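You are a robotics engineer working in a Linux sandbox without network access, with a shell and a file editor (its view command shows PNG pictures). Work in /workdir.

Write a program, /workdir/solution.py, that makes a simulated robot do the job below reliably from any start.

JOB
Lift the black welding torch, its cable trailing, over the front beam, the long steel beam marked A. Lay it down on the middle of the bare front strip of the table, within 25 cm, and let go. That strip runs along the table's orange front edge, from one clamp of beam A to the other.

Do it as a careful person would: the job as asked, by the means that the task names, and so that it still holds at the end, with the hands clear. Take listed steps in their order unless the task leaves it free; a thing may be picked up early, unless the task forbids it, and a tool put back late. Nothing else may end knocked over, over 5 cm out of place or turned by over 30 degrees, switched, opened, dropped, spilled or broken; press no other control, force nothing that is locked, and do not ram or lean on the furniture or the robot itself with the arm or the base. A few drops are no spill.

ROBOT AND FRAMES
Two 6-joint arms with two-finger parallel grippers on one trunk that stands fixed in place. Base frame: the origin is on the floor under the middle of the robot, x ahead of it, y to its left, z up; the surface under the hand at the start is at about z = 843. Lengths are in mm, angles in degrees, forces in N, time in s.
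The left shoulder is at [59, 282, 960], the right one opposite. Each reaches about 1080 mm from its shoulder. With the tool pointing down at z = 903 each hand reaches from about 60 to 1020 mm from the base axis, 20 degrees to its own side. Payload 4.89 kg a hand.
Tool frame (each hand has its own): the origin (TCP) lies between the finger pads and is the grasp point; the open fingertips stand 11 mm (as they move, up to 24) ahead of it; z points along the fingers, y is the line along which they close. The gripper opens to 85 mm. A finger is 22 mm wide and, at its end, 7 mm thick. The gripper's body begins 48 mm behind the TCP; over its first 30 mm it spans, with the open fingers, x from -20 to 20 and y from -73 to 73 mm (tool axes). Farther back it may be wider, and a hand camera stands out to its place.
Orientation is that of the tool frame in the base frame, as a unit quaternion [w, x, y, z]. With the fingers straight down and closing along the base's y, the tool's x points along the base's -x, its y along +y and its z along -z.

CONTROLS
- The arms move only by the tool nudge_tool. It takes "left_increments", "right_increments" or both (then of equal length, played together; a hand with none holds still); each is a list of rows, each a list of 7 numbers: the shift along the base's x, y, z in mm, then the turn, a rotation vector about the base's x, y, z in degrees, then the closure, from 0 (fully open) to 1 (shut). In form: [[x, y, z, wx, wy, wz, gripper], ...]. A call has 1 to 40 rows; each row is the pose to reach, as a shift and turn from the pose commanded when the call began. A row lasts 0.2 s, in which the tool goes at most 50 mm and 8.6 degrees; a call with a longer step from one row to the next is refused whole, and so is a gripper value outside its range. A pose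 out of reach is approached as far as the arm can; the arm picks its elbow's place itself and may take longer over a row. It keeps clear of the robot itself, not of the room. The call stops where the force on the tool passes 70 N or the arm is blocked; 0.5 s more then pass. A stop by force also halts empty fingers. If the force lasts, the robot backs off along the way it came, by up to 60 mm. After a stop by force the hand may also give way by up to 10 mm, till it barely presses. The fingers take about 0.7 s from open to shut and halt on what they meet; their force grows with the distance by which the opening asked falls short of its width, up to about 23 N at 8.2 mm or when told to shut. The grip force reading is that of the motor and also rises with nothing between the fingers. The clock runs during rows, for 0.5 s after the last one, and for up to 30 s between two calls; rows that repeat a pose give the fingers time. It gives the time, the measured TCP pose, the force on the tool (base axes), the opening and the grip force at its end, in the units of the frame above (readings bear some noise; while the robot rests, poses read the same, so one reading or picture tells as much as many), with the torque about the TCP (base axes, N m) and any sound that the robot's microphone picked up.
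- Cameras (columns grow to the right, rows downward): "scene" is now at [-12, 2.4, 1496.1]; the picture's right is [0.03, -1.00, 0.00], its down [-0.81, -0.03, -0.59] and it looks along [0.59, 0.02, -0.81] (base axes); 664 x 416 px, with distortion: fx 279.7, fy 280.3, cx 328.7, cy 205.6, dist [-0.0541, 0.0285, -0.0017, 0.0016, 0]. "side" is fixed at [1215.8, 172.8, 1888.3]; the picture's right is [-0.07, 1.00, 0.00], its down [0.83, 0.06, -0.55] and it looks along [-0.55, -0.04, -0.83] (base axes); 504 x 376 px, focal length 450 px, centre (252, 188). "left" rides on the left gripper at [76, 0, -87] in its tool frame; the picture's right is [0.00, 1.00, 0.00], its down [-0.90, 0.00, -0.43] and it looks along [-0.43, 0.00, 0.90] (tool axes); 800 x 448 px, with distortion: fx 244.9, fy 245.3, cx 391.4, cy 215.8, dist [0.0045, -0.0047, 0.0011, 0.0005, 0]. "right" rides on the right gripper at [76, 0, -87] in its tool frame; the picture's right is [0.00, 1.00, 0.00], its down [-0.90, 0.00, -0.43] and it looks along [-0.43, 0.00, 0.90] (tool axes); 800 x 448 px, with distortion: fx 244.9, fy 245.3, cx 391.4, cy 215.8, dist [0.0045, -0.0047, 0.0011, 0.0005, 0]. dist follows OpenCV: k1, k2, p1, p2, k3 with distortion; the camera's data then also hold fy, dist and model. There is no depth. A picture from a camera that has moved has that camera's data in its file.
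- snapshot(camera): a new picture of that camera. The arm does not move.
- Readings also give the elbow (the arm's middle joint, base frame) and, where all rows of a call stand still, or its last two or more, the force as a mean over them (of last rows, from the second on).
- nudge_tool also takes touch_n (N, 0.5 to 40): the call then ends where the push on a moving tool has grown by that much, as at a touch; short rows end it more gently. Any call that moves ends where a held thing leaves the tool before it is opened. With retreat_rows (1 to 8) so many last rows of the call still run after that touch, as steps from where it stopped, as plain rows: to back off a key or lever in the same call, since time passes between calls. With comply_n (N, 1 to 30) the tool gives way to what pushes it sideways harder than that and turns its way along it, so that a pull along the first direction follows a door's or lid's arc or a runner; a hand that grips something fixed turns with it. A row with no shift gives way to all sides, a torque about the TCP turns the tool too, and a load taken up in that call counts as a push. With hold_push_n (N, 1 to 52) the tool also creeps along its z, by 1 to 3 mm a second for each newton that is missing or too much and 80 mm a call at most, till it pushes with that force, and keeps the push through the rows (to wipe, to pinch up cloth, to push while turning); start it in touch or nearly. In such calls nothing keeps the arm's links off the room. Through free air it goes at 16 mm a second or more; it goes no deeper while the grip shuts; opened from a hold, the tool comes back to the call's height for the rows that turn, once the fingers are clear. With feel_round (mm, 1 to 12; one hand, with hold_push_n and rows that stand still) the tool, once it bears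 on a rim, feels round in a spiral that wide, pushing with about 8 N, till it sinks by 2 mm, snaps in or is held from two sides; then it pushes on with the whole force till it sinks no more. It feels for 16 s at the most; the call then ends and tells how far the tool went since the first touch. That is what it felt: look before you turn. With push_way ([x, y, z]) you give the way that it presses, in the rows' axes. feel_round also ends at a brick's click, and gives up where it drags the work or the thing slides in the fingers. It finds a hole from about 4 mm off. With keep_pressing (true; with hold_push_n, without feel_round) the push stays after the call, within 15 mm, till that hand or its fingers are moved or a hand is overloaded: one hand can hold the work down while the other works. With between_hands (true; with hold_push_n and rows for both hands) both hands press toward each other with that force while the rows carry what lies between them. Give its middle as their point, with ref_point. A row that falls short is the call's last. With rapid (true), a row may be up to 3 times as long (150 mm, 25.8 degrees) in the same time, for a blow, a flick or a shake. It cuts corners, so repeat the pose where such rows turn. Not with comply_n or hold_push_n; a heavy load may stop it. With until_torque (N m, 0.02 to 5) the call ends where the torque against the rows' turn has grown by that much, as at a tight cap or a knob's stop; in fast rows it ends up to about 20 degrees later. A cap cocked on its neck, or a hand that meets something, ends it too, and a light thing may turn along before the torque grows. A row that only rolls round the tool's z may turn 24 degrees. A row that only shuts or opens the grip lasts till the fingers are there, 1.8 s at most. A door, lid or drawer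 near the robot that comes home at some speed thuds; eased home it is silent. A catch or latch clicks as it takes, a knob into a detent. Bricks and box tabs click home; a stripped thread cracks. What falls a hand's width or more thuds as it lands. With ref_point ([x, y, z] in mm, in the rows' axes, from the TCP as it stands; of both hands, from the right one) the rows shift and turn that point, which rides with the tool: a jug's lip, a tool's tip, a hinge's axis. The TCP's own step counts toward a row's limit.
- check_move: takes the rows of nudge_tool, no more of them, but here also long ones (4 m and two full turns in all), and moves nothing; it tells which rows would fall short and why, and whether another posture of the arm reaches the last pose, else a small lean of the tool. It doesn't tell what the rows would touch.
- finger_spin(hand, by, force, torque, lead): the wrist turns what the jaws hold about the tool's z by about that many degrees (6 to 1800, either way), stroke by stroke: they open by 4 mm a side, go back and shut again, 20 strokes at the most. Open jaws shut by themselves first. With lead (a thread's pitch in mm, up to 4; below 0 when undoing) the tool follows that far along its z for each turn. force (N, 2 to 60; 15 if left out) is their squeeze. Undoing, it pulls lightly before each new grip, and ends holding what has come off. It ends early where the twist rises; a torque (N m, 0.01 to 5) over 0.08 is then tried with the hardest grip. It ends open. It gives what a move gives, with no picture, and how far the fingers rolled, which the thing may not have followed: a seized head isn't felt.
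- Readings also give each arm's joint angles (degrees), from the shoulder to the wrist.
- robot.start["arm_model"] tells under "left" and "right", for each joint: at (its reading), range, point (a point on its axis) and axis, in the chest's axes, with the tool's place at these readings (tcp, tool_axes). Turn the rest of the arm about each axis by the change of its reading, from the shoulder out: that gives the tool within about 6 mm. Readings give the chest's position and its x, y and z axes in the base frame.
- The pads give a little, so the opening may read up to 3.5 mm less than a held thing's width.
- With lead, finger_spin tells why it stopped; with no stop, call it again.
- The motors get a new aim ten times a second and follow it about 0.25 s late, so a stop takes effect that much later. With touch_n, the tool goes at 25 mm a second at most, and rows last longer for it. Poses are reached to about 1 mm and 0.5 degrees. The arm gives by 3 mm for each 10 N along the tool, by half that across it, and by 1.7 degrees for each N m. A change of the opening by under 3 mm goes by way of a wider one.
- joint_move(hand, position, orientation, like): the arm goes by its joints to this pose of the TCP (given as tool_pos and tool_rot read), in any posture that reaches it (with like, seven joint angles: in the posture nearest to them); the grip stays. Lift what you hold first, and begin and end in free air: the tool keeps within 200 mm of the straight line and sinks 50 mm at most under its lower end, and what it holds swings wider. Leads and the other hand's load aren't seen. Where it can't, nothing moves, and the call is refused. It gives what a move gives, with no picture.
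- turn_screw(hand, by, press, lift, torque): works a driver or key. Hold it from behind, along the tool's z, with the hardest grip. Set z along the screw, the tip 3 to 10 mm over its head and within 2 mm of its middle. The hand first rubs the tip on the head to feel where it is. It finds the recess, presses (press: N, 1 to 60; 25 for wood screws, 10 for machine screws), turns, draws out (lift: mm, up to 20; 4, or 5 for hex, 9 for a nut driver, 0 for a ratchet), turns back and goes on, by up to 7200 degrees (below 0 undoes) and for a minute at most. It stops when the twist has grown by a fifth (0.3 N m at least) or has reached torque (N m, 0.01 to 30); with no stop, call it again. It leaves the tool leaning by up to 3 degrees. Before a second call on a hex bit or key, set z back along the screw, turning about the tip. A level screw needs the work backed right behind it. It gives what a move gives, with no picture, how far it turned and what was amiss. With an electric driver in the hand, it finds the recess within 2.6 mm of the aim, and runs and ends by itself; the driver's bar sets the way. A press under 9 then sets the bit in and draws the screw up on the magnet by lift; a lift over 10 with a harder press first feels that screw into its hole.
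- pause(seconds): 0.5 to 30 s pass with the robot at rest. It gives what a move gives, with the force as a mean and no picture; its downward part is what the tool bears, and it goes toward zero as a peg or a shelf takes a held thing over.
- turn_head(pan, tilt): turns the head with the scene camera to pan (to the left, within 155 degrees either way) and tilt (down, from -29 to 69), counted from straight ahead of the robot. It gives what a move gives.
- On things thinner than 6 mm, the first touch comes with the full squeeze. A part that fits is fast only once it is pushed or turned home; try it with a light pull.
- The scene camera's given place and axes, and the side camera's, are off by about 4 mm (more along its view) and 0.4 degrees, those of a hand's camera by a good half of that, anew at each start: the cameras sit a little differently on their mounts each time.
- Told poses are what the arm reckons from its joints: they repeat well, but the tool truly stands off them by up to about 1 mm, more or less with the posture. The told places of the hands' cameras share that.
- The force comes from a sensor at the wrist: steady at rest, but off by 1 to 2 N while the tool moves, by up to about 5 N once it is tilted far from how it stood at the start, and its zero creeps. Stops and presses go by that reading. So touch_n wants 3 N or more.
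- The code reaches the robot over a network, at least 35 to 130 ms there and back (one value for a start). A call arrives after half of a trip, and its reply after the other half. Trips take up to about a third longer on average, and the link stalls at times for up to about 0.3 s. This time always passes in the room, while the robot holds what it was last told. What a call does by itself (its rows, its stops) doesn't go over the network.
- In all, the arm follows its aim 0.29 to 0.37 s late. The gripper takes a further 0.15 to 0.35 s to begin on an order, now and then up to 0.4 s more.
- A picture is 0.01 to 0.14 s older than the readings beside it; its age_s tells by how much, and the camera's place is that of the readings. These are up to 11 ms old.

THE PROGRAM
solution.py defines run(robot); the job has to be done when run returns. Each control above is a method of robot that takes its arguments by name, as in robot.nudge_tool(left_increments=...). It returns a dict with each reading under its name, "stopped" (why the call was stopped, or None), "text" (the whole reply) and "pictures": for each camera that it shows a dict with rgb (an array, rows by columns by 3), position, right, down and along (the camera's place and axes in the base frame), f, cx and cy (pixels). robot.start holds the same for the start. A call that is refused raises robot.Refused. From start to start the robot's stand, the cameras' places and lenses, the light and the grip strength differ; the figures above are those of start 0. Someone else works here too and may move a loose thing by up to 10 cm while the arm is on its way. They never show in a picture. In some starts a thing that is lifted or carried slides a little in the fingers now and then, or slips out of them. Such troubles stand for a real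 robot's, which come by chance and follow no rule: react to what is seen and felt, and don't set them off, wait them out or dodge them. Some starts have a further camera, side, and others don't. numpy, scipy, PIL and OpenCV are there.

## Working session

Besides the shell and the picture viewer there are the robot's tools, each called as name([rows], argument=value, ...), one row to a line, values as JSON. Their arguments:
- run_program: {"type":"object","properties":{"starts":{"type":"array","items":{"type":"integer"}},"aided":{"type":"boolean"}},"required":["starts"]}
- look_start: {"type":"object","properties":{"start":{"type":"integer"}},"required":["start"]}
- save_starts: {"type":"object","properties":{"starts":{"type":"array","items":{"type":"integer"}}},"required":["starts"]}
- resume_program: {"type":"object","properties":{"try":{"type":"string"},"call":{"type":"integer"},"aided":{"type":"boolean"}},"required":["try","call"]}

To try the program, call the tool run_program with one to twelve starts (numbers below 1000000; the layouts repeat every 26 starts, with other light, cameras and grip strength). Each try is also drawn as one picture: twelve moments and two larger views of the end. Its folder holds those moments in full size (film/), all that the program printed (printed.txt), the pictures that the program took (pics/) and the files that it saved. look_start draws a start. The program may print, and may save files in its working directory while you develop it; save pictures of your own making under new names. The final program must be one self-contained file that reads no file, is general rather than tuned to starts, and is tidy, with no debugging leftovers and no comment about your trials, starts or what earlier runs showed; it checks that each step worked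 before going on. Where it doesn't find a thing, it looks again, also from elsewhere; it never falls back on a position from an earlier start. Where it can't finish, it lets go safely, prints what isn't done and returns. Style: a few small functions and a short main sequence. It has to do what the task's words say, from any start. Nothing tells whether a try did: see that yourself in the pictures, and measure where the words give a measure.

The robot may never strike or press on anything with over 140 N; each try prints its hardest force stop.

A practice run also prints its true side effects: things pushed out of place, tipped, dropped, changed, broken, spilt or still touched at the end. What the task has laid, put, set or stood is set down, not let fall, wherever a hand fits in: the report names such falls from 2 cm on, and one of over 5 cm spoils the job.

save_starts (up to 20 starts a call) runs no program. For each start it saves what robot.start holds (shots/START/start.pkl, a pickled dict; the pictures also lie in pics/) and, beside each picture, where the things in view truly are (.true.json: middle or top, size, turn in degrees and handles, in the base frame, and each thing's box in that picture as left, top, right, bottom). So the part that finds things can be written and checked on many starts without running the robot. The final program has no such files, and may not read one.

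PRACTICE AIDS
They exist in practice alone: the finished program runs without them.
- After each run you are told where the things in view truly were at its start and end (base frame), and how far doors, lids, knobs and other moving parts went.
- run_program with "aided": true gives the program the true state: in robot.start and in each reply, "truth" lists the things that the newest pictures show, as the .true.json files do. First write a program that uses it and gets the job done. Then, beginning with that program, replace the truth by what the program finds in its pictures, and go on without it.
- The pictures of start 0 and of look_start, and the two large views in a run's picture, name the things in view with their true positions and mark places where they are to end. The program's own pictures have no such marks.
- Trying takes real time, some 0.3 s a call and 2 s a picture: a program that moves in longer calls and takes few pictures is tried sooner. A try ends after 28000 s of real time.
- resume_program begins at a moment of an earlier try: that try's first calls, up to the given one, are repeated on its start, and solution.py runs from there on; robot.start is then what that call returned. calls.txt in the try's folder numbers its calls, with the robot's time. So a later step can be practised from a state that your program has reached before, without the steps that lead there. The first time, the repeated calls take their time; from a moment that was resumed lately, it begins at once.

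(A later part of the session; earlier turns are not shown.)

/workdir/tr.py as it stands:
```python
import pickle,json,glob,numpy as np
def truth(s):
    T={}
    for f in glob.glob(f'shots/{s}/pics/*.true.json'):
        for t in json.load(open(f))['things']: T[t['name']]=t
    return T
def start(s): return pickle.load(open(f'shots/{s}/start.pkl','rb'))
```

```bash
cd /workdir; python3 -c "
from tr import *
A={}
for s in (0,3,6,9,12): A.update({(k,tuple(v.get('centre',[0]))):v for k,v in truth(s).items()})
for s in (8,2,5,11,14): A.update({(k,tuple(v.get('centre',[0]))):v for k,v in truth(s).items()})
for k,v in A.items(): v.pop('box',0); print(v)
"
cat > solution.py <<'E'
import numpy as np, pickle
from scipy.spatial.transform import Rotation as Rot
def rot(q): return Rot.from_quat([q[1],q[2],q[3],q[0]])
DOWN=Rot.from_quat([0,1,0,0])
def run(robot):
    st={'r':robot.start}
    def move(h,p,R,g=0,step=35,**k):
        r=st['r']; p0=np.array(r[h+'_tool_pos']); d=np.array(p)-p0
        w=(R*rot(r[h+'_tool_rot']).inv()).as_rotvec(degrees=True)
        n=int(max(np.linalg.norm(d)/step,np.linalg.norm(w)/7))+1
        rows=[[*map(float,d*i/n),*map(float,w*i/n),g] for i in range(1,n+1)]
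        r=st['r']=robot.nudge_tool(**{h+'_increments':rows},**k)
        print(r['text'],list(r.keys()),list(r['pictures']))
        return r
    T={t['name']:t for t in robot.start['truth']}
    h=np.array(T['welding torch']['handles'][0])
    out=[]
    def snap(c):
        r=robot.snapshot(camera=c); out.append(r); print(r['text'],list(r.keys()))
    move('right',h+[-80,60,200],DOWN); snap('right')
    move('right',h+[30,80,150],Rot.from_euler('y',25.5,degrees=True)*DOWN); snap('right')
    move('right',h+[20,40,80],Rot.from_euler('y',25.5,degrees=True)*DOWN); snap('right')
    move('right',h+[0,60,150],DOWN)
    move('right',h+[0,60,150],Rot.from_euler('z',90,degrees=True)*DOWN); snap('right')
    move('right',h+[0,60,70],Rot.from_euler('z',90,degrees=True)*DOWN); snap('right'); snap('scene')
    pickle.dump(out,open('out.pkl','wb'))
E
```

```text
{'name': 'welding torch', 'centre': [774.0, 64.0, 865.0], 'size': [209.0, 44.0, 378.0], 'yaw': -145.0, 'tilt': 90, 'foot_top_z': [843.0, 887.0], 'handles': [[800.0, -38.0, 865.0]]}
{'name': 'fixture table front strip', 'top': [418.0, 80.0, 843.0], 'size': [1120.0, 240.0], 'yaw': -90.0}
{'name': 'steel beam', 'centre': [625.0, 135.0, 888.0], 'size': [1730.0, 50.0, 50.0], 'yaw': -90.0, 'tilt': 0, 'foot_top_z': [863.0, 913.0]}
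{'name': 'spattered gas nozzle', 'centre': [757.0, 250.0, 865.0], 'size': [23.0, 23.0, 62.0], 'yaw': -145.0, 'tilt': 90, 'foot_top_z': [854.0, 877.0]}
{'name': 'short square tube', 'centre': [830.0, -460.0, 878.0], 'size': [400.0, 30.0, 30.0], 'yaw': -90.0, 'tilt': 0, 'foot_top_z': [863.0, 894.0]}
{'name': 'torch trigger', 'centre': [771.0, -27.0, 865.0], 'handles': [[765.0, -46.0, 865.0]], 'moves': 'turns', 'axis': [0.0, 0.0, 1.0], 'pivot': [776.0, 10.0, 865.0], 'now': -0.0, 'shut_open': [0.0, 9.0]}
{'name': 'front right clamp arm', 'centre': [580.0, -630.0, 951.0], 'moves': 'turns', 'axis': [0.0, -1.0, 0.0], 'pivot': [540.0, -630.0, 948.0], 'now': -0.4, 'shut_open': [-6.0, 95.0]}
{'name': 'middle right clamp arm', 'centre': [830.0, -674.0, 949.0], 'moves': 'turns', 'axis': [1.0, 0.0, 0.0], 'pivot': [830.0, -715.0, 948.0], 'now': -0.7, 'shut_open': [-6.0, 95.0]}
{'name': 'tee joint test piece', 'centre': [900.0, 550.0, 865.0], 'size': [120.0, 70.0, 45.0], 'yaw': -87.0, 'tilt': 0, 'foot_top_z': [843.0, 888.0]}
{'name': 'short square tube', 'centre': [790.0, 710.0, 879.0], 'size': [400.0, 30.0, 30.0], 'yaw': -90.0, 'tilt': 0, 'foot_top_z': [863.0, 895.0]}
{'name': 'front left clamp arm', 'centre': [580.0, 750.0, 951.0], 'moves': 'turns', 'axis': [0.0, -1.0, 0.0], 'pivot': [540.0, 750.0, 948.0], 'now': -0.4, 'shut_open': [-6.0, 95.0]}
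{'name': 'back centre clamp arm', 'centre': [1045.0, 170.0, 951.0], 'moves': 'turns', 'axis': [0.0, 1.0, 0.0], 'pivot': [1085.0, 170.0, 948.0], 'now': -0.4, 'shut_open': [-6.0, 95.0]}
{'name': 'wire brush', 'centre': [915.0, 80.0, 863.0], 'size': [266.0, 30.0, 40.0], 'yaw': -88.0, 'tilt': 0, 'foot_top_z': [843.0, 883.0], 'handles': [[912.0, 156.0, 876.0]]}
{'name': 'welding torch', 'centre': [724.0, 64.0, 865.0], 'size': [209.0, 44.0, 378.0], 'yaw': -145.0, 'tilt': 90, 'foot_top_z': [843.0, 887.0], 'handles': [[750.0, -38.0, 865.0]]}
{'name': 'spattered gas nozzle', 'centre': [707.0, 250.0, 865.0], 'size': [23.0, 23.0, 62.0], 'yaw': -145.0, 'tilt': 90, 'foot_top_z': [854.0, 877.0]}
{'name': 'steel beam', 'centre': [950.0, 80.0, 888.0], 'size': [1730.0, 50.0, 50.0], 'yaw': -90.0, 'tilt': 0, 'foot_top_z': [863.0, 913.0]}
{'name': 'torch trigger', 'centre': [721.0, -27.0, 865.0], 'handles': [[715.0, -46.0, 865.0]], 'moves': 'turns', 'axis': [0.0, 0.0, 1.0], 'pivot': [726.0, 10.0, 865.0], 'now': -0.0, 'shut_open': [0.0, 9.0]}
{'name': 'tee joint test piece', 'centre': [850.0, 550.0, 865.0], 'size': [120.0, 70.0, 45.0], 'yaw': -87.0, 'tilt': 0, 'foot_top_z': [843.0, 888.0]}
{'name': 'back centre clamp arm', 'centre': [995.0, 170.0, 951.0], 'moves': 'turns', 'axis': [0.0, 1.0, 0.0], 'pivot': [1035.0, 170.0, 948.0], 'now': -0.4, 'shut_open': [-6.0, 95.0]}
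{'name': 'wire brush', 'centre': [865.0, 80.0, 863.0], 'size': [266.0, 30.0, 40.0], 'yaw': -88.0, 'tilt': 0, 'foot_top_z': [843.0, 883.0], 'handles': [[862.0, 156.0, 876.0]]}
{'name': 'short square tube', 'centre': [740.0, 710.0, 878.0], 'size': [400.0, 30.0, 30.0], 'yaw': -90.0, 'tilt': 0, 'foot_top_z': [863.0, 894.0]}
{'name': 'front right clamp arm', 'centre': [530.0, -630.0, 951.0], 'moves': 'turns', 'axis': [0.0, -1.0, 0.0], 'pivot': [490.0, -630.0, 948.0], 'now': -0.4, 'shut_open': [-6.0, 95.0]}
{'name': 'steel beam', 'centre': [575.0, 135.0, 888.0], 'size': [1730.0, 50.0, 50.0], 'yaw': -90.0, 'tilt': 0, 'foot_top_z': [863.0, 913.0]}
{'name': 'short square tube', 'centre': [780.0, -460.0, 878.0], 'size': [400.0, 30.0, 30.0], 'yaw': -90.0, 'tilt': 0, 'foot_top_z': [863.0, 894.0]}
{'name': 'front left clamp arm', 'centre': [530.0, 750.0, 951.0], 'moves': 'turns', 'axis': [0.0, -1.0, 0.0], 'pivot': [490.0, 750.0, 948.0], 'now': -0.4, 'shut_open': [-6.0, 95.0]}
```

run_program(starts=[0], aided=true)

```text
start 0: the program ran to its end; ended at 12 s after 12 calls; force stops 0; side effects: none; picture: runs/002_start0/film.png
truly, at the start (base frame, mm): welding torch middle [774.0, 64.0, 865.0], turned -145.0 degrees; fixture table front strip top [468.0, 80.0, 843.0], turned -90.0 degrees; steel beam middle [625.0, 135.0, 888.0], turned -90.0 degrees; spattered gas nozzle middle [757.0, 250.0, 865.0], turned -145.0 degrees; short square tube middle [830.0, -460.0, 878.0], turned -90.0 degrees; torch trigger middle [771.0, -27.0, 865.0], turned to -0.0 degrees (shut 0.0, open 9.0); front right clamp arm middle [580.0, -630.0, 951.0], turned to -0.4 degrees (shut -6.0, open 95.0)
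truly, at the end (base frame, mm): welding torch middle [774.0, 64.0, 865.0], turned -145.0 degrees; fixture table front strip top [468.0, 80.0, 843.0], turned -90.0 degrees; torch trigger middle [771.0, -27.0, 865.0], turned to -0.0 degrees (shut 0.0, open 9.0); wire brush middle [915.0, 80.0, 863.0], turned -88.0 degrees; steel beam middle [1000.0, 80.0, 888.0], turned -90.0 degrees; steel beam middle [625.0, 135.0, 888.0], turned -90.0 degrees; spattered gas nozzle middle [757.0, 250.0, 865.0], turned -145.0 degrees; back centre clamp arm middle [1045.0, 170.0, 951.0], turned to -0.4 degrees (shut -6.0, open 95.0)
truly, parts that move: torch trigger turns from 0 (shut) to 9 (open) degrees: -0 at the start, -0 to -0 on the way, -0 at the end; front right clamp arm turns from -6 (shut) to 95 (open) degrees: -0.4 at the start, -0.4 to -0.4 on the way, -0.4 at the end; back centre clamp arm turns from -6 (shut) to 95 (open) degrees: -0.4 at the start, -0.4 to -0.4 on the way, -0.4 at the end
.1, -0.2, -0.1]
left_moment: [0.03, 0.01, 0.01]
left_opening: 85.2
left_finger_force: 0.0
left_joint angles: [0.4, 3.8, 0.0, 96.8, 100.7, 90.0, 0.3]
left_elbow: [87.9, 412.9, 1384.0]
right_tool_pos: [799.9, 22.0, 1015.0]
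right_tool_rot: [0.0, -0.706, 0.708, 0.001]
right_wrist_force: [0.3, 0.3, -0.4]
right_moment: [-0.03, 0.04, -0.01]
right_opening: 85.2
right_finger_force: 0.0
right_joint angles: [21.9, 60.3, 0.0, 17.0, 77.2, 89.9, -68.0]
right_elbow: [400.0, -276.0, 1171.0]
right joints allow a turn about the tool's z of: [240.0, -100.0]
chest position: [0.0, -0.1, 960.0]
chest axes: [[1.0, 0.0, 0.0], [0.0, 1.0, 0.0], [0.0, 0.0, 1.0]]
head pan, tilt: [1.8, 53.8] ['stopped', 'text', 't', 'left_tool_pos', 'left_tool_rot', 'left_wrist_force', 'left_moment', 'left_opening', 'left_finger_force', 'left_joint angles', 'left_elbow', 'right_tool_pos', 'right_tool_rot', 'right_wrist_force', 'right_moment', 'right_opening', 'right_finger_force', 'right_joint angles', 'right_elbow', "right joints allow a turn about the tool's z of", 'chest position', 'chest axes', 'head pan, tilt', 'truth', 'pictures'] []
taken ['stopped', 'text', 'taken', 'truth', 'pictures']
t: 11.6
left_tool_pos: [572.7, 282.2, 1070.2]
left_tool_rot: [0.001, 0.001, 1.0, 0.0]
left_wrist_force: [-0.6, 0.1, 0.5]
left_moment: [-0.01, -0.09, 0.0]
left_opening: 85.2
left_finger_force: 0.1
left_joint angles: [0.4, 3.8, 0.0, 96.8, 100.7, 90.0, 0.3]
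left_elbow: [87.9, 412.9, 1384.0]
right_tool_pos: [800.1, 21.9, 934.5]
right_tool_rot: [-0.001, -0.706, 0.708, 0.002]
right_wrist_force: [-0.1, 0.1, -0.1]
right_moment: [0.01, -0.02, 0.02]
right_opening: 85.2
right_finger_force: 0.0
right_joint angles: [21.9, 57.9, 0.0, 33.4, 91.2, 89.9, -67.9]
right_elbow: [392.1, -279.0, 1186.2]
right joints allow a turn about the tool's z of: [240.0, -100.0]
chest position: [0.0, -0.1, 960.0]
chest axes: [[1.0, 0.0, 0.0], [0.0, 1.0, 0.0], [0.0, 0.0, 1.0]]
head pan, tilt: [1.8, 53.8] ['stopped', 'text', 't', 'left_tool_pos', 'left_tool_rot', 'left_wrist_force', 'left_moment', 'left_opening', 'left_finger_force', 'left_joint angles', 'left_elbow', 'right_tool_pos', 'right_tool_rot', 'right_wrist_force', 'right_moment', 'right_opening', 'right_finger_force', 'right_joint angles', 'right_elbow', "right joints allow a turn about the tool's z of", 'chest position', 'chest axes', 'head pan, tilt', 'truth', 'pictures'] []
taken ['stopped', 'text', 'taken', 'truth', 'pictures']
taken ['stopped', 'text', 'taken', 'truth', 'pictures']
```

```bash
cd /workdir; ls -R runs | head -60; cat runs/002_start0/calls.txt | cut -c1-200; grep -E "right_tool_pos|right_joint|short|stop" runs/002_start0/printed.txt | cut -c1-120; python3 -c "
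import pickle,cv2,numpy as np
o=pickle.load(open('runs/002_start0/out.pkl','rb'))
ims=[list(r['pictures'].values())[0]['rgb'][:,:,::-1] for r in o]
ims[5]=cv2.resize(ims[5],(800,448))
cv2.imwrite('v/a.png',np.vstack([np.hstack(ims[i:i+2]) for i in (0,2,4)]))"
```

```text
runs:
002_start0

runs/002_start0:
calls.txt
film
film.png
out.pkl
pics
printed.txt
solution.py

runs/002_start0/film:
00_0s.png
01_0s.png
02_5s.png
03_5s.png
04_5s.png
05_12s.png
06_12s.png
07_12s.png
08_12s.png
09_12s.png
10_12s.png
11_12s.png

runs/002_start0/pics:
000_left.json
000_left.png
000_right.json
000_right.png
000_scene.json
000_scene.png
000_side.json
000_side.png
002_right.json
002_right.png
004_right.json
004_right.png
007_right.json
007_right.png
010_right.json
010_right.png
013_right.json
013_right.png
014_scene.json
014_scene.png
1 2.6 s nudge_tool
2 2.7 s snapshot
3 4.1 s nudge_tool
4 4.2 s snapshot
5 5.2 s nudge_tool
6 5.3 s snapshot
7 6.6 s nudge_tool
8 10.0 s nudge_tool
9 10.1 s snapshot
10 11.6 s nudge_tool
11 11.7 s snapshot
12 11.8 s snapshot
right_tool_pos: [719.6, 22.1, 1064.6]
right_joint angles: [24.1, 43.6, 0.0, 40.7, 84.2, 90.1, 24.2]
head pan, tilt: [1.8, 53.8] ['stopped', 'text', 't', 'left_tool_pos', 'left_tool_rot', 'left_wrist_force', 'left_moment'
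taken ['stopped', 'text', 'taken', 'truth', 'pictures']
right_tool_pos: [753.4, 27.9, 1050.1]
right_joint angles: [22.6, 63.6, 0.0, 3.5, 60.2, 86.8, 22.4]
right hand out of reach, approached as far as the arm can: row 2 (row 2: joint 3 at its end (1 is at the shoulder); shor
head pan, tilt: [1.8, 53.8] ['stopped', 'text', 't', 'left_tool_pos', 'left_tool_rot', 'left_wrist_force', 'left_moment'
taken ['stopped', 'text', 'taken', 'truth', 'pictures']
right_tool_pos: [754.1, 26.5, 1045.7]
right_joint angles: [22.4, 64.2, 0.0, 2.7, 59.6, 86.7, 22.2]
right hand out of reach, approached as far as the arm can: row 1 (row 1: joint 3 at its end (1 is at the shoulder); shor
head pan, tilt: [1.8, 53.8] ['stopped', 'text', 't', 'left_tool_pos', 'left_tool_rot', 'left_wrist_force', 'left_moment'
taken ['stopped', 'text', 'taken', 'truth', 'pictures']
right_tool_pos: [799.7, 21.9, 1015.5]
right_joint angles: [22.0, 60.6, 0.0, 16.2, 76.6, 90.2, 21.9]
head pan, tilt: [1.8, 53.8] ['stopped', 'text', 't', 'left_tool_pos', 'left_tool_rot', 'left_wrist_force', 'left_moment'
right_tool_pos: [799.9, 22.0, 1015.0]
right_joint angles: [21.9, 60.3, 0.0, 17.0, 77.2, 89.9, -68.0]
head pan, tilt: [1.8, 53.8] ['stopped', 'text', 't', 'left_tool_pos', 'left_tool_rot', 'left_wrist_force', 'left_moment'
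taken ['stopped', 'text', 'taken', 'truth', 'pictures']
right_tool_pos: [800.1, 21.9, 934.5]
right_joint angles: [21.9, 57.9, 0.0, 33.4, 91.2, 89.9, -67.9]
head pan, tilt: [1.8, 53.8] ['stopped', 'text', 't', 'left_tool_pos', 'left_tool_rot', 'left_wrist_force', 'left_moment'
taken ['stopped', 'text', 'taken', 'truth', 'pictures']
taken ['stopped', 'text', 'taken', 'truth', 'pictures']
```

View /workdir/v/a.png

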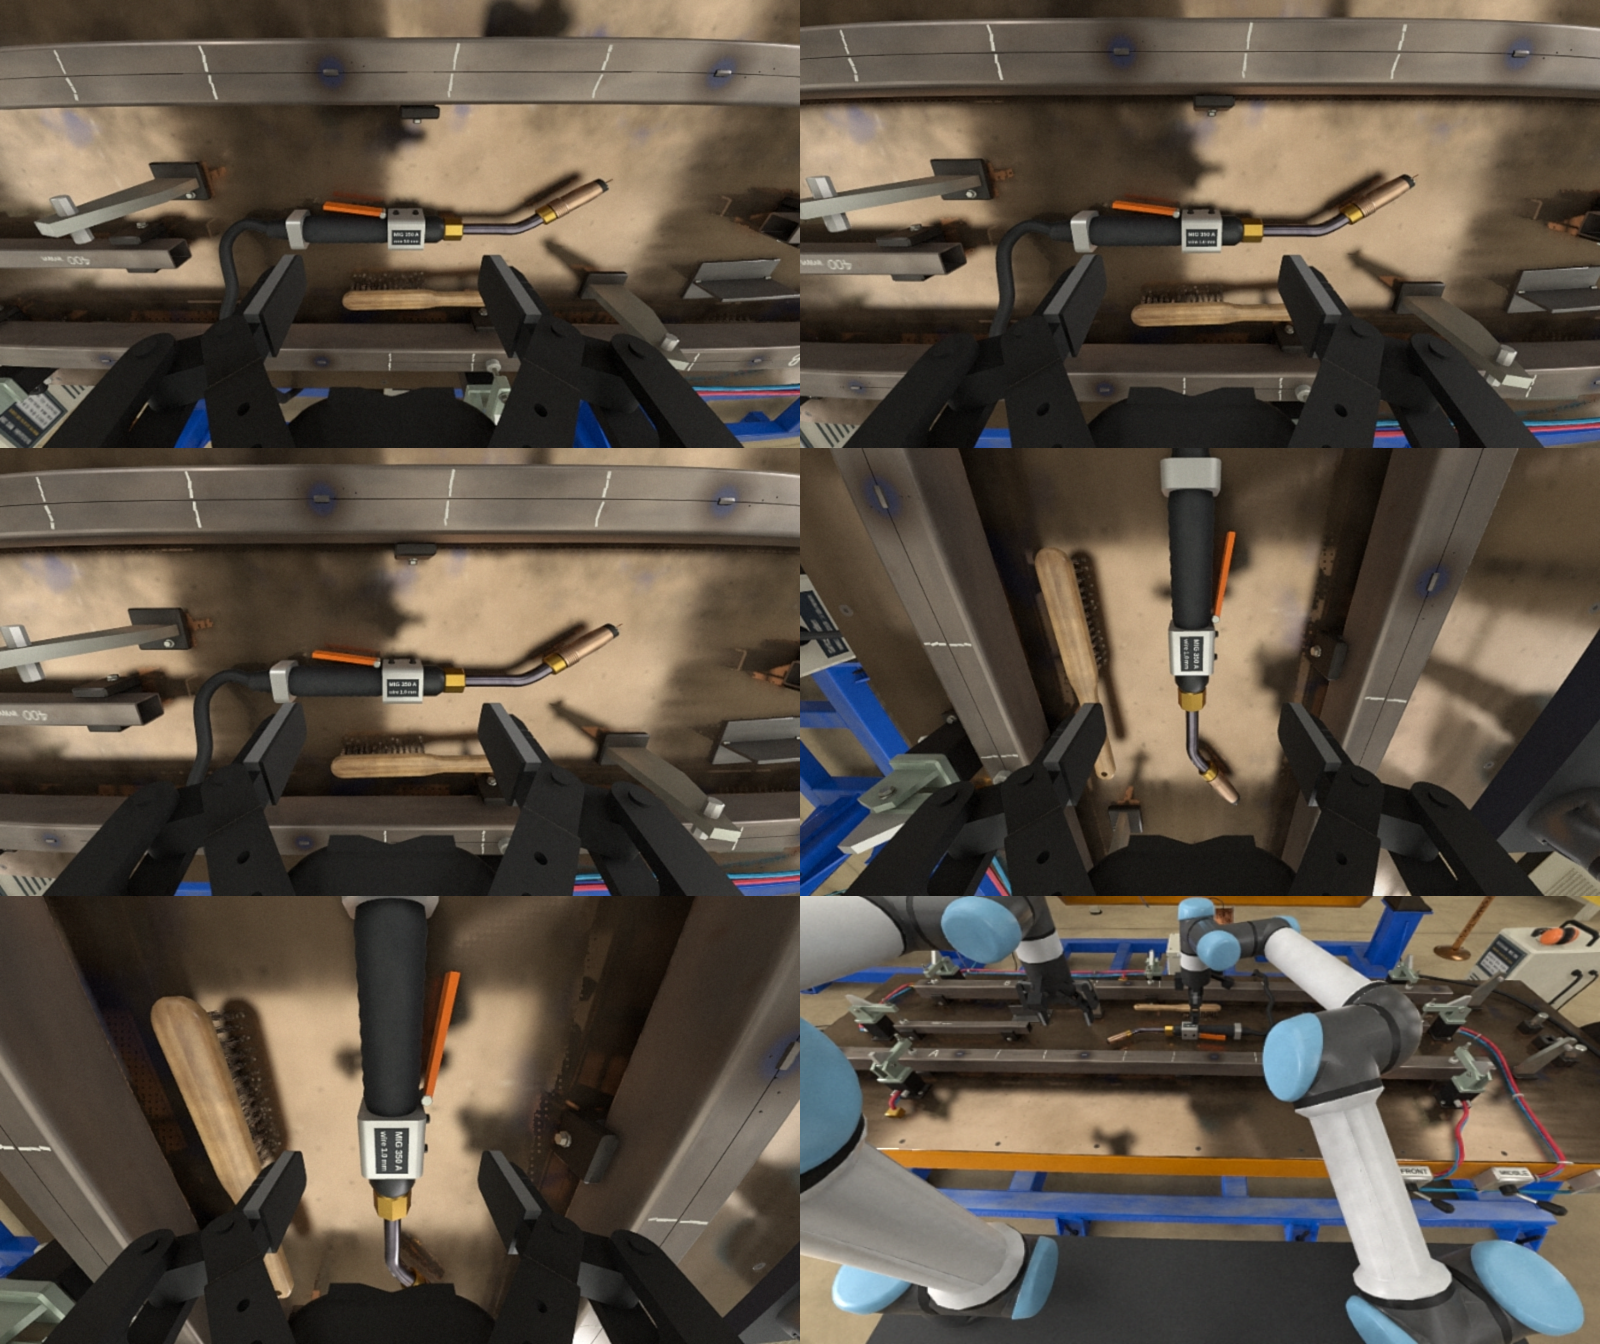

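```bash
cd /workdir; cat > geo.py <<'E'
import numpy as np, cv2
def project(pic,P):
    d=np.asarray(P,float)-pic['position']
    z=d@pic['along']; z=np.where(z>1,z,np.nan)
    x=d@pic['right']/z; y=d@pic['down']/z
    k1,k2,p1,p2,k3=pic.get('dist',np.zeros(5))
    r=x*x+y*y; g=1+r*(k1+r*(k2+r*k3))
    u=x*g+2*p1*x*y+p2*(r+2*x*x); v=y*g+p1*(r+2*y*y)+2*p2*x*y
    return np.stack([pic['f']*u+pic['cx'],pic.get('fy',pic['f'])*v+pic['cy']],-1)
def plan(pic,x0,x1,y0,y1,z,res):
    xs=np.arange(x1,x0,-res);ys=np.arange(y1,y0,-res)
    X,Y=np.meshgrid(xs,ys,indexing='ij')
    uv=np.nan_to_num(project(pic,np.stack([X,Y,X*0+z],-1)),nan=-9).astype(np.float32)
    return cv2.remap(np.array(pic['rgb']),uv[...,0],uv[...,1],cv2.INTER_CUBIC)
def grid(im,x0,x1,y0,y1,res,step):
    im=im.copy()
    for y in range(int(y1)//step*step,int(y0),-step):
        c=int((y1-y)/res); cv2.line(im,(c,0),(c,8),(0,255,0),1); cv2.putText(im,str(y),(c-10,20),0,.4,(0,255,0))
        for x in range(int(x1)//step*step,int(x0),-step):
            cv2.circle(im,(c,int((x1-x)/res)),1,(0,255,0),-1)
    for x in range(int(x1)//step*step,int(x0),-step): cv2.putText(im,str(x),(0,int((x1-x)/res)+4),0,.4,(0,255,255))
    return im
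E
python3 -c "
from geo import *
import pickle
o=pickle.load(open('runs/002_start0/out.pkl','rb'))
P=[list(r['pictures'].values())[0] for r in o]
a=(720,840,-200,300)
ims=[grid(plan(P[i],*a,z,1/3),*a,1/3,20) for i,z in ((0,865),(2,887),(3,865),(4,887))]
cv2.imwrite('v/a.png',np.vstack(ims)[:,:,::-1])"
```

```text
(no output)
```

View /workdir/v/a.png

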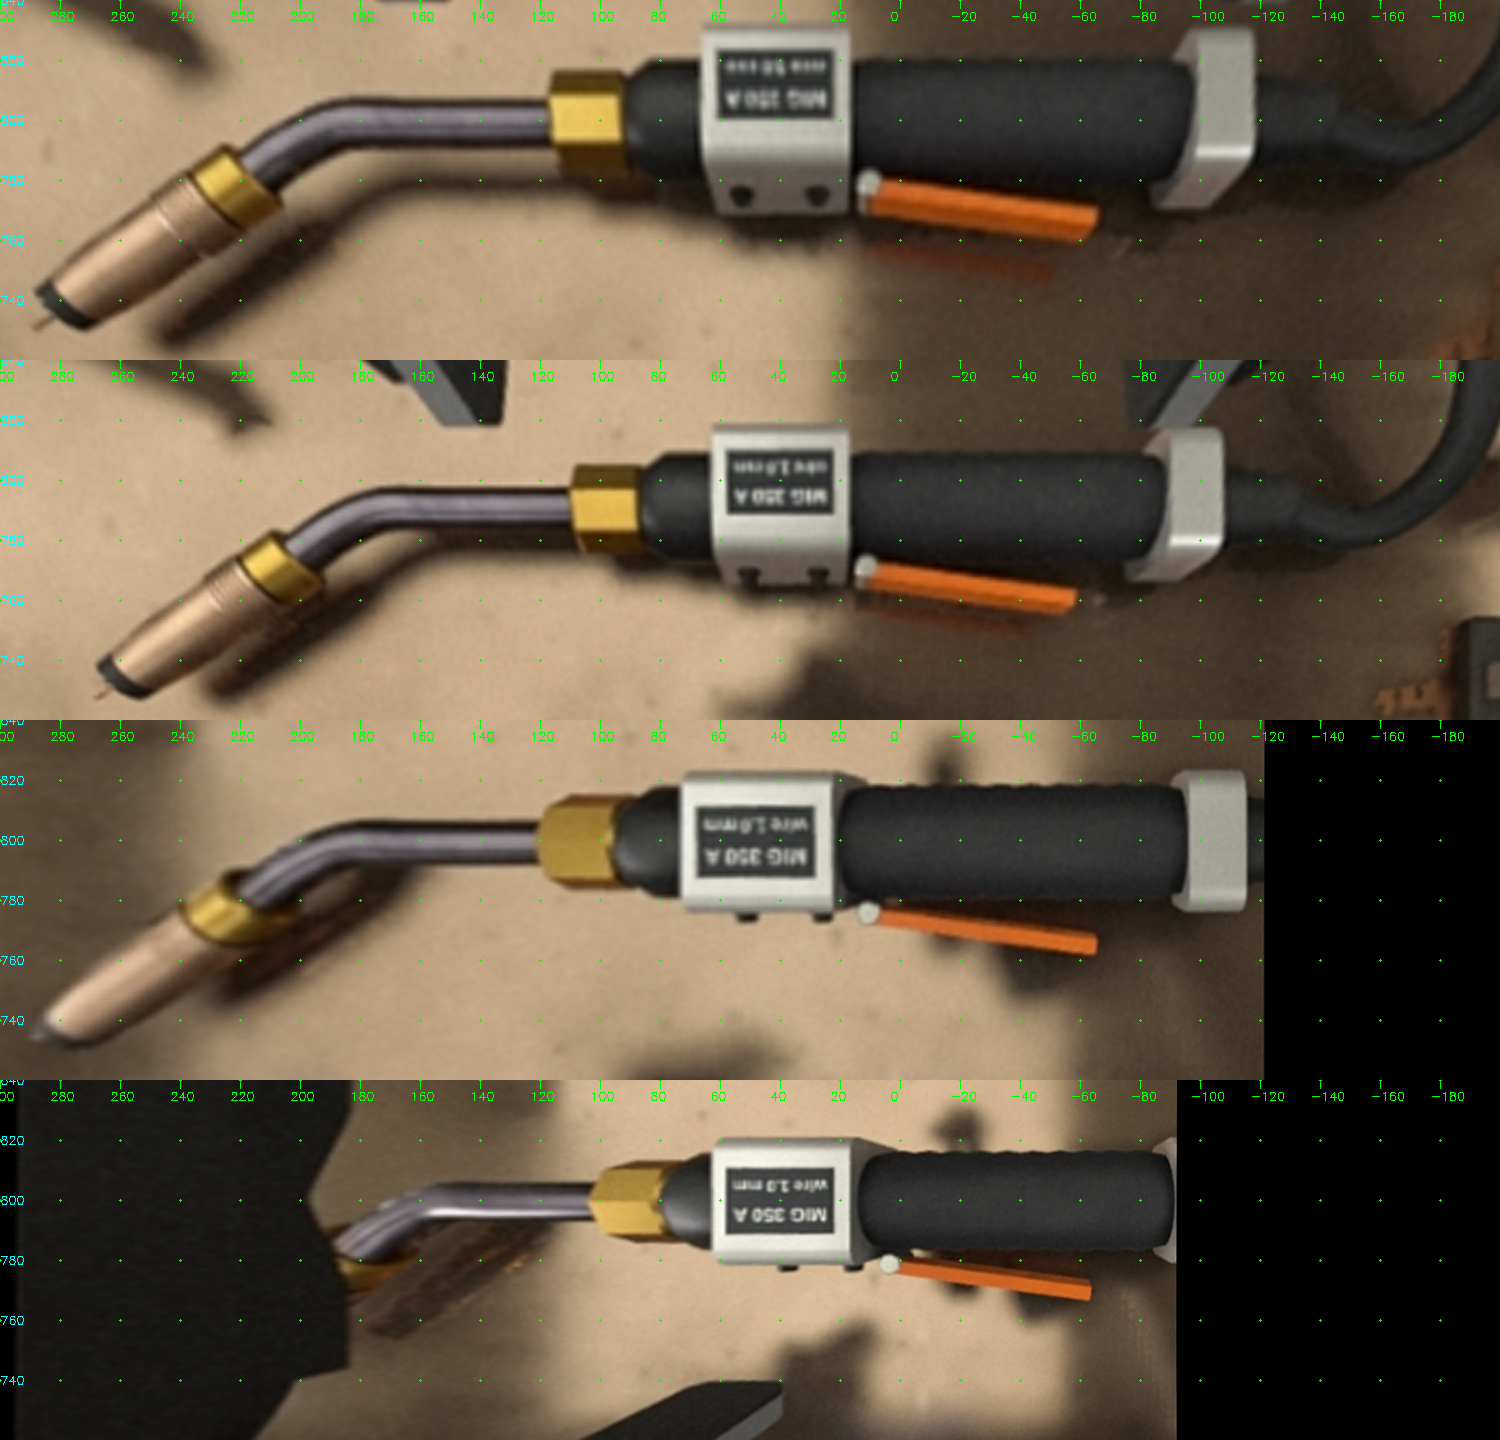

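```bash
cd /workdir; cat > solution.py <<'E'
import numpy as np, pickle
from scipy.spatial.transform import Rotation as Rot
def rot(q): return Rot.from_quat([q[1],q[2],q[3],q[0]])
DOWN=Rot.from_quat([0,1,0,0])
def run(robot):
    st={'r':robot.start}
    def move(h,p,R,g=0,step=35,hold=0,**k):
        r=st['r']; p0=np.array(r[h+'_tool_pos']); d=np.array(p)-p0
        w=(R*rot(r[h+'_tool_rot']).inv()).as_rotvec(degrees=True)
        n=int(max(np.linalg.norm(d)/step,np.linalg.norm(w)/7))+1
        rows=[[*map(float,d*i/n),*map(float,w*i/n),g] for i in range(1,n+1)]
        rows+=[rows[-1]]*hold
        r=st['r']=robot.nudge_tool(**{h+'_increments':rows},**k)
        print(r['t'],r['stopped'],[r[h+k] for k in ('_tool_pos','_wrist_force','_moment','_opening','_finger_force')],{k:v for k,v in r.items() if k not in robot.start and 'allow' not in k})
        return r
    T={t['name']:t for t in robot.start['truth']}
    h=np.array(T['welding torch']['handles'][0])+[0,78,0]
    out=[]
    def snap(c):
        r=robot.snapshot(camera=c); out.append(r)
        print('   ',[(t['centre'],t['yaw'],t['tilt'],t['handles']) for t in r['truth'] if t['name']=='welding torch'])
    R=Rot.from_euler('z',90,degrees=True)*DOWN
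    H='right'
    move(H,h+[0,0,130],R)
    move(H,h+[0,0,40],R)
    move(H,h+[0,0,6],R,step=5,touch_n=8)
    move(H,h+[0,0,6],R,1,hold=4); snap(H); snap('side')
    move(H,h+[0,0,30],R,1,step=6,hold=3); snap(H); snap('side')
    move(H,h+[0,0,130],R,1,step=12,hold=3); snap(H); snap('side')
    move(H,h+[-110,0,130],R,1,step=15,hold=3)
    move(H,h+[-220,0,130],R,1,step=15,hold=3); snap(H); snap('side')
    move(H,h+[-320,0,130],R,1,step=15,hold=3); snap(H); snap('side')
    move(H,h+[-320,0,40],R,1,step=12,hold=3); snap(H); snap('side')
    r=move(H,h+[-320,0,-5],R,1,step=4,touch_n=8)
    p=np.array(r[H+'_tool_pos'])
    move(H,p,R,0.3,hold=4)
    move(H,p+[0,0,150],R,0.3,step=15); snap('scene'); snap('side')
    pickle.dump(out,open('out.pkl','wb'))
E
```

```text
(no output)
```

run_program(starts=[0], aided=true)

```text
start 0: the program ran to its end; ended at 36 s after 27 calls; force stops 0; side effects: none; picture: runs/003_start0/film.png
truly, at the start (base frame, mm): welding torch middle [774.0, 64.0, 865.0], turned -145.0 degrees; fixture table front strip top [468.0, 80.0, 843.0], turned -90.0 degrees; steel beam middle [625.0, 135.0, 888.0], turned -90.0 degrees; spattered gas nozzle middle [757.0, 250.0, 865.0], turned -145.0 degrees; short square tube middle [830.0, -460.0, 878.0], turned -90.0 degrees; torch trigger middle [771.0, -27.0, 865.0], turned to -0.0 degrees (shut 0.0, open 9.0); front right clamp arm middle [580.0, -630.0, 951.0], turned to -0.4 degrees (shut -6.0, open 95.0)
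truly, at the end (base frame, mm): welding torch middle [453.0, 63.0, 865.0], turned -143.0 degrees; fixture table front strip top [468.0, 80.0, 843.0], turned -90.0 degrees; torch trigger middle [454.0, -28.0, 865.0], turned to -0.0 degrees (shut 0.0, open 9.0); steel beam middle [625.0, 135.0, 888.0], turned -90.0 degrees; spattered gas nozzle middle [429.0, 248.0, 865.0], turned -143.0 degrees
truly, parts that move: torch trigger turns from 0 (shut) to 9 (open) degrees: -0 at the start, -0 to -0 on the way, -0 at the end; front right clamp arm turns from -6 (shut) to 95 (open) degrees: -0.4 at the start, -0.4 to -0.4 on the way, -0.4 at the end; back centre clamp arm turns from -6 (shut) to 95 (open) degrees: -0.4 at the start, -0.4 to -0.4 on the way, -0.4 at the end
.0, 90, [[801.0, -38.0, 865.0]])]
12.2 None [[800.5, 39.7, 895.3], [0.7, -0.6, -10.2], [0.3, 0.04, 0.14], 43.9, 22.6] {'left_mean force': [-0.46, -0.04, 0.17], 'right_mean force': [0.74, -0.29, -10.07]}
    [([774.0, 63.0, 889.0], -145.0, 91, [[800.0, -39.0, 890.0]])]
    [([774.0, 63.0, 889.0], -145.0, 91, [[800.0, -39.0, 890.0]])]
15.6 None [[801.0, 40.6, 995.1], [1.6, 0.1, -10.5], [0.37, 0.01, 0.36], 43.9, 23.2] {'left_mean force': [-0.26, -0.18, 0.29], 'right_mean force': [1.32, 0.14, -10.27]}
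    [([775.0, 63.0, 990.0], -145.0, 88, [[801.0, -39.0, 984.0]])]
    [([775.0, 63.0, 990.0], -145.0, 88, [[801.0, -39.0, 984.0]])]
18.8 None [[689.0, 39.8, 994.0], [3.4, 0.1, -10.7], [0.4, 0.12, 0.56], 43.9, 23.1] {'left_mean force': [-0.27, 0.01, -0.27], 'right_mean force': [2.72, -0.07, -10.73]}
21.8 None [[580.1, 40.0, 995.4], [3.3, 0.2, -10.5], [0.35, 0.11, 0.58], 43.9, 22.6] {'left_mean force': [-0.59, 0.26, -0.1], 'right_mean force': [2.74, 0.06, -10.59]}
    [([553.0, 63.0, 990.0], -145.0, 87, [[580.0, -40.0, 985.0]])]
    [([553.0, 63.0, 990.0], -145.0, 87, [[580.0, -40.0, 985.0]])]
24.9 None [[480.1, 39.8, 995.2], [3.0, -0.2, -10.2], [0.38, 0.05, 0.56], 43.9, 23.0] {'left_mean force': [-0.24, 0.02, -0.07], 'right_mean force': [2.68, -0.09, -10.31]}
    [([454.0, 62.0, 990.0], -145.0, 87, [[480.0, -40.0, 984.0]])]
    [([454.0, 62.0, 990.0], -145.0, 87, [[480.0, -40.0, 984.0]])]
28.1 None [[479.6, 39.5, 905.7], [2.8, -0.3, -8.6], [0.02, -0.06, 0.64], 43.9, 22.9] {'left_mean force': [-0.07, 0.22, 0.33], 'right_mean force': [3.17, -0.2, -8.92]}
    [([453.0, 62.0, 901.0], -145.0, 88, [[480.0, -40.0, 895.0]])]
    [([453.0, 62.0, 901.0], -145.0, 88, [[480.0, -40.0, 895.0]])]
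31.2 stopped in row 11 (right hand): the force on the tool changed by as much as was asked; the commanded pose now lies on the row's line, as far along as the tool got [[480.0, 40.3, 871.5], [1.6, 0.1, -7.6], [-0.06, -0.07, 0.37], 43.9, 22.8] {'stopped in row 11 (right hand)': "the force on the tool changed by as much as was asked; the commanded pose now lies on the row's line, as far along as the tool got"}
33.0 None [[479.7, 40.4, 871.5], [0.5, 0.4, 0.1], [-0.04, 0.08, -0.01], 59.5, 0.2] {'left_mean force': [0.27, -0.27, 0.63], 'right_mean force': [0.35, 0.15, -0.01]}
36.0 None [[479.4, 40.1, 1021.1], [0.4, 0.3, -0.2], [-0.03, 0.06, -0.01], 59.5, 0.0] {}
    [([453.0, 63.0, 865.0], -143.0, 90, [[483.0, -39.0, 865.0]])]
    [([453.0, 63.0, 865.0], -143.0, 90, [[483.0, -39.0, 865.0]])]
```

```bash
cd /workdir; head -6 runs/003_start0/printed.txt | cut -c1-250; python3 -c "
import pickle,cv2,numpy as np
o=pickle.load(open('runs/003_start0/out.pkl','rb'))
ims=[list(r['pictures'].values())[0]['rgb'][:,:,::-1] for r in o]
rows=[np.hstack([cv2.resize(ims[i],(672,376)),ims[i+1]]) for i in (0,4,8,12)]
cv2.imwrite('v/a.png',np.vstack(rows))"
```

```text
3.4 None [[799.5, 40.3, 994.4], [-0.1, 0.2, -0.4], [-0.03, -0.01, 0.01], 85.2, 0.1] {}
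4.8 None [[800.4, 39.8, 905.9], [-0.2, 0.1, 0.0], [0.01, -0.01, 0.0], 85.2, 0.1] {}
7.0 None [[800.2, 39.4, 870.8], [0.3, 0.3, 0.2], [-0.02, 0.08, 0.01], 85.2, 0.1] {}
9.5 None [[800.0, 40.6, 870.7], [0.8, -0.5, 0.1], [-0.04, 0.06, 0.06], 43.9, 23.0] {'left_mean force': [0.34, 0.05, 0.14], 'right_mean force': [0.16, 0.2, 0.02]}
    [([774.0, 64.0, 865.0], -145.0, 90, [[801.0, -38.0, 865.0]])]
    [([774.0, 64.0, 865.0], -145.0, 90, [[801.0, -38.0, 865.0]])]
```

View /workdir/v/a.png

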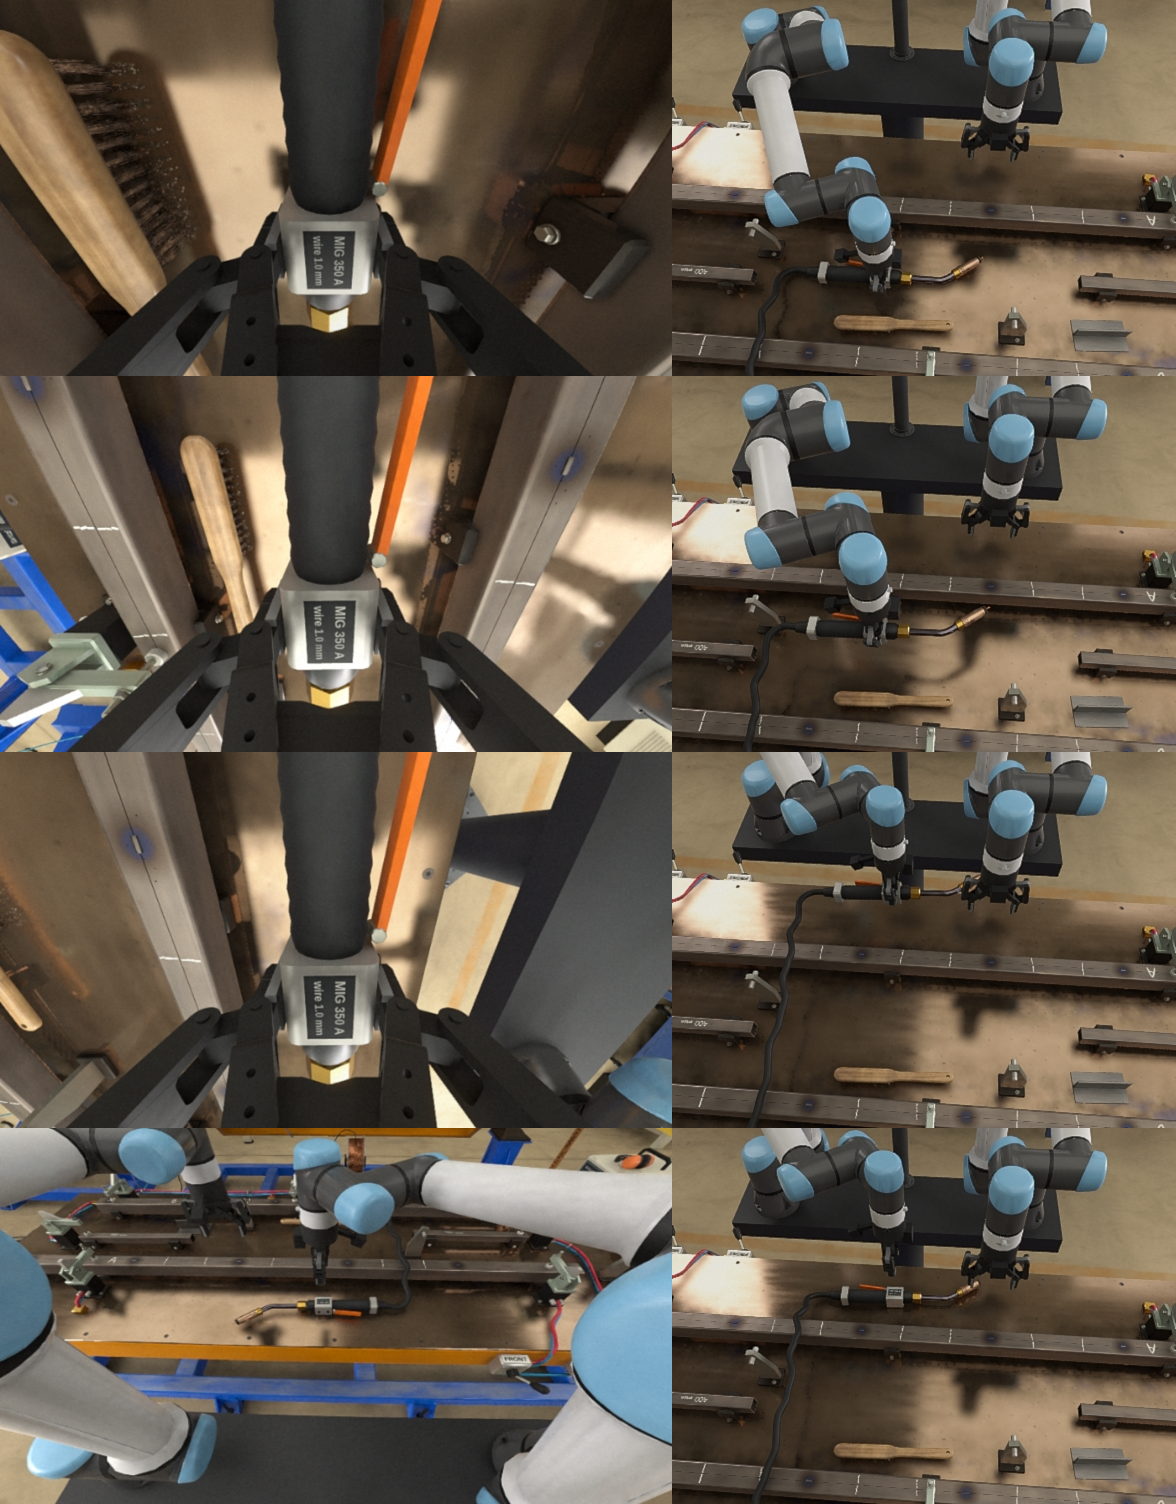

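View /workdir/runs/003_start0/film.png

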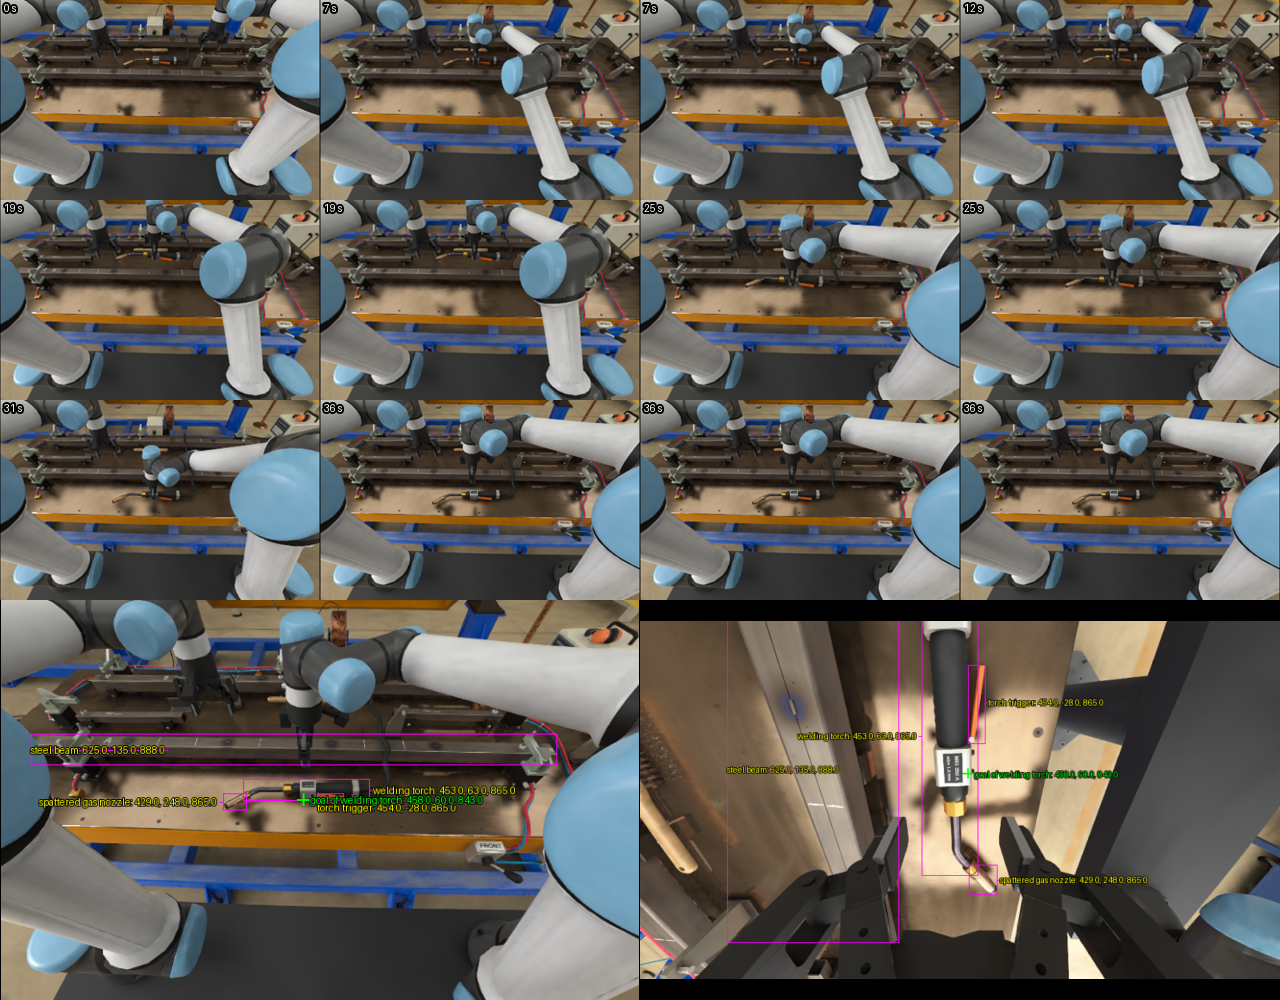

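```bash
cd /workdir; cat > solution.py <<'E'
import numpy as np, pickle
from scipy.spatial.transform import Rotation as Rot
def rot(q): return Rot.from_quat([q[1],q[2],q[3],q[0]])
DOWN=Rot.from_quat([0,1,0,0])
def run(robot):
    st={'r':robot.start}; log=open('log.txt','w'); out=[]
    def rows(h,p,R,g,n):
        r=st['r']; d=np.array(p)-r[h+'_tool_pos']
        w=(R*rot(r[h+'_tool_rot']).inv()).as_rotvec(degrees=True)
        if callable(n): n=n(d,w)
        return [[*map(float,d*i/n),*map(float,w*i/n),g] for i in range(1,n+1)]
    def move(h,p,R,g=0,step=35,hold=0,**k):
        rw=rows(h,p,R,g,lambda d,w:int(max(np.linalg.norm(d)/step,np.linalg.norm(w)/7))+1)
        rw+=[rw[-1]]*hold
        r=st['r']=robot.nudge_tool(**{h+'_increments':rw},**k)
        print(r['t'],h,r['stopped'],[r[h+k] for k in ('_tool_pos','_wrist_force','_moment','_opening','_finger_force')],{k:v for k,v in r.items() if k not in robot.start and 'allow' not in k and 'mean' not in k and 'stopped' not in k},file=log)
        return r
    def snap(c):
        r=robot.snapshot(camera=c); r['state']={k:v for k,v in st['r'].items() if k!='pictures'}; out.append(r)
        T={t['name']:t for t in r['truth']}
        t=T.get('welding torch')
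        if t:
            print('   ',c,t['centre'],t['yaw'],t['tilt'],t['handles'],T.get('torch trigger',{}).get('axis'),file=log); st['t']=t
        return st.get('t')
    def pose(t):
        a=np.radians(t['yaw']+235); u=np.array([np.cos(a),np.sin(a),0])
        return np.array(t['handles'][0])+u*74, Rot.from_euler('z',a)*DOWN
    st['t']=[t for t in robot.start['truth'] if t['name']=='welding torch'][0]
    goal=np.array([t for t in robot.start['truth'] if 'strip' in t['name']][0]['top'])+[15,-40,22]
    st['r']=robot.nudge_tool(left_increments=rows('left',[560,400,1180],DOWN,0,10),right_increments=rows('right',[560,-400,1180],DOWN,0,10))
    snap('left');snap('scene')
    h,R=pose(snap('right'))
    H='left' if h[1]>0 else 'right'; O='left' if H=='right' else 'right'
    for k in range(3):
        for j in range(3):
            move(H,h+[0,0,110],R)
            h2,R=pose(snap(H)); d=np.linalg.norm(h2-h); h=h2
            if d<8: break
        move(H,h+[0,0,45],R)
        move(H,h+[0,0,4],R,step=5,touch_n=8)
        h2,R2=pose(snap(H))
        if np.linalg.norm(h2-h)>6:
            move(H,h+[0,0,110],R); h,R=h2,R2; continue
        move(H,h+[0,0,4],R,1,hold=3)
        ok=True
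        for p,s in ((h+[0,0,25],6),(h+[0,0,115],12),((h+goal)/2+[0,0,115],15),(goal+[0,0,115],15),(goal+[0,0,35],12)):
            r=move(H,p,R,1,step=s,hold=2); snap(H)
            if r['stopped'] or r[H+'_opening']<30: ok=False;break
        if ok:
            r=move(H,goal+[0,0,-5],R,1,step=4,touch_n=8)
        p=np.array(r[H+'_tool_pos'])
        move(H,p,R,0,hold=4)
        move(H,[p[0],p[1],1010],R,0,step=15); h,R=pose(snap(H)); snap(O); snap('scene')
        if ok: break
    pickle.dump(out,open('out.pkl','wb')); log.close()
E
```

```text
(no output)
```

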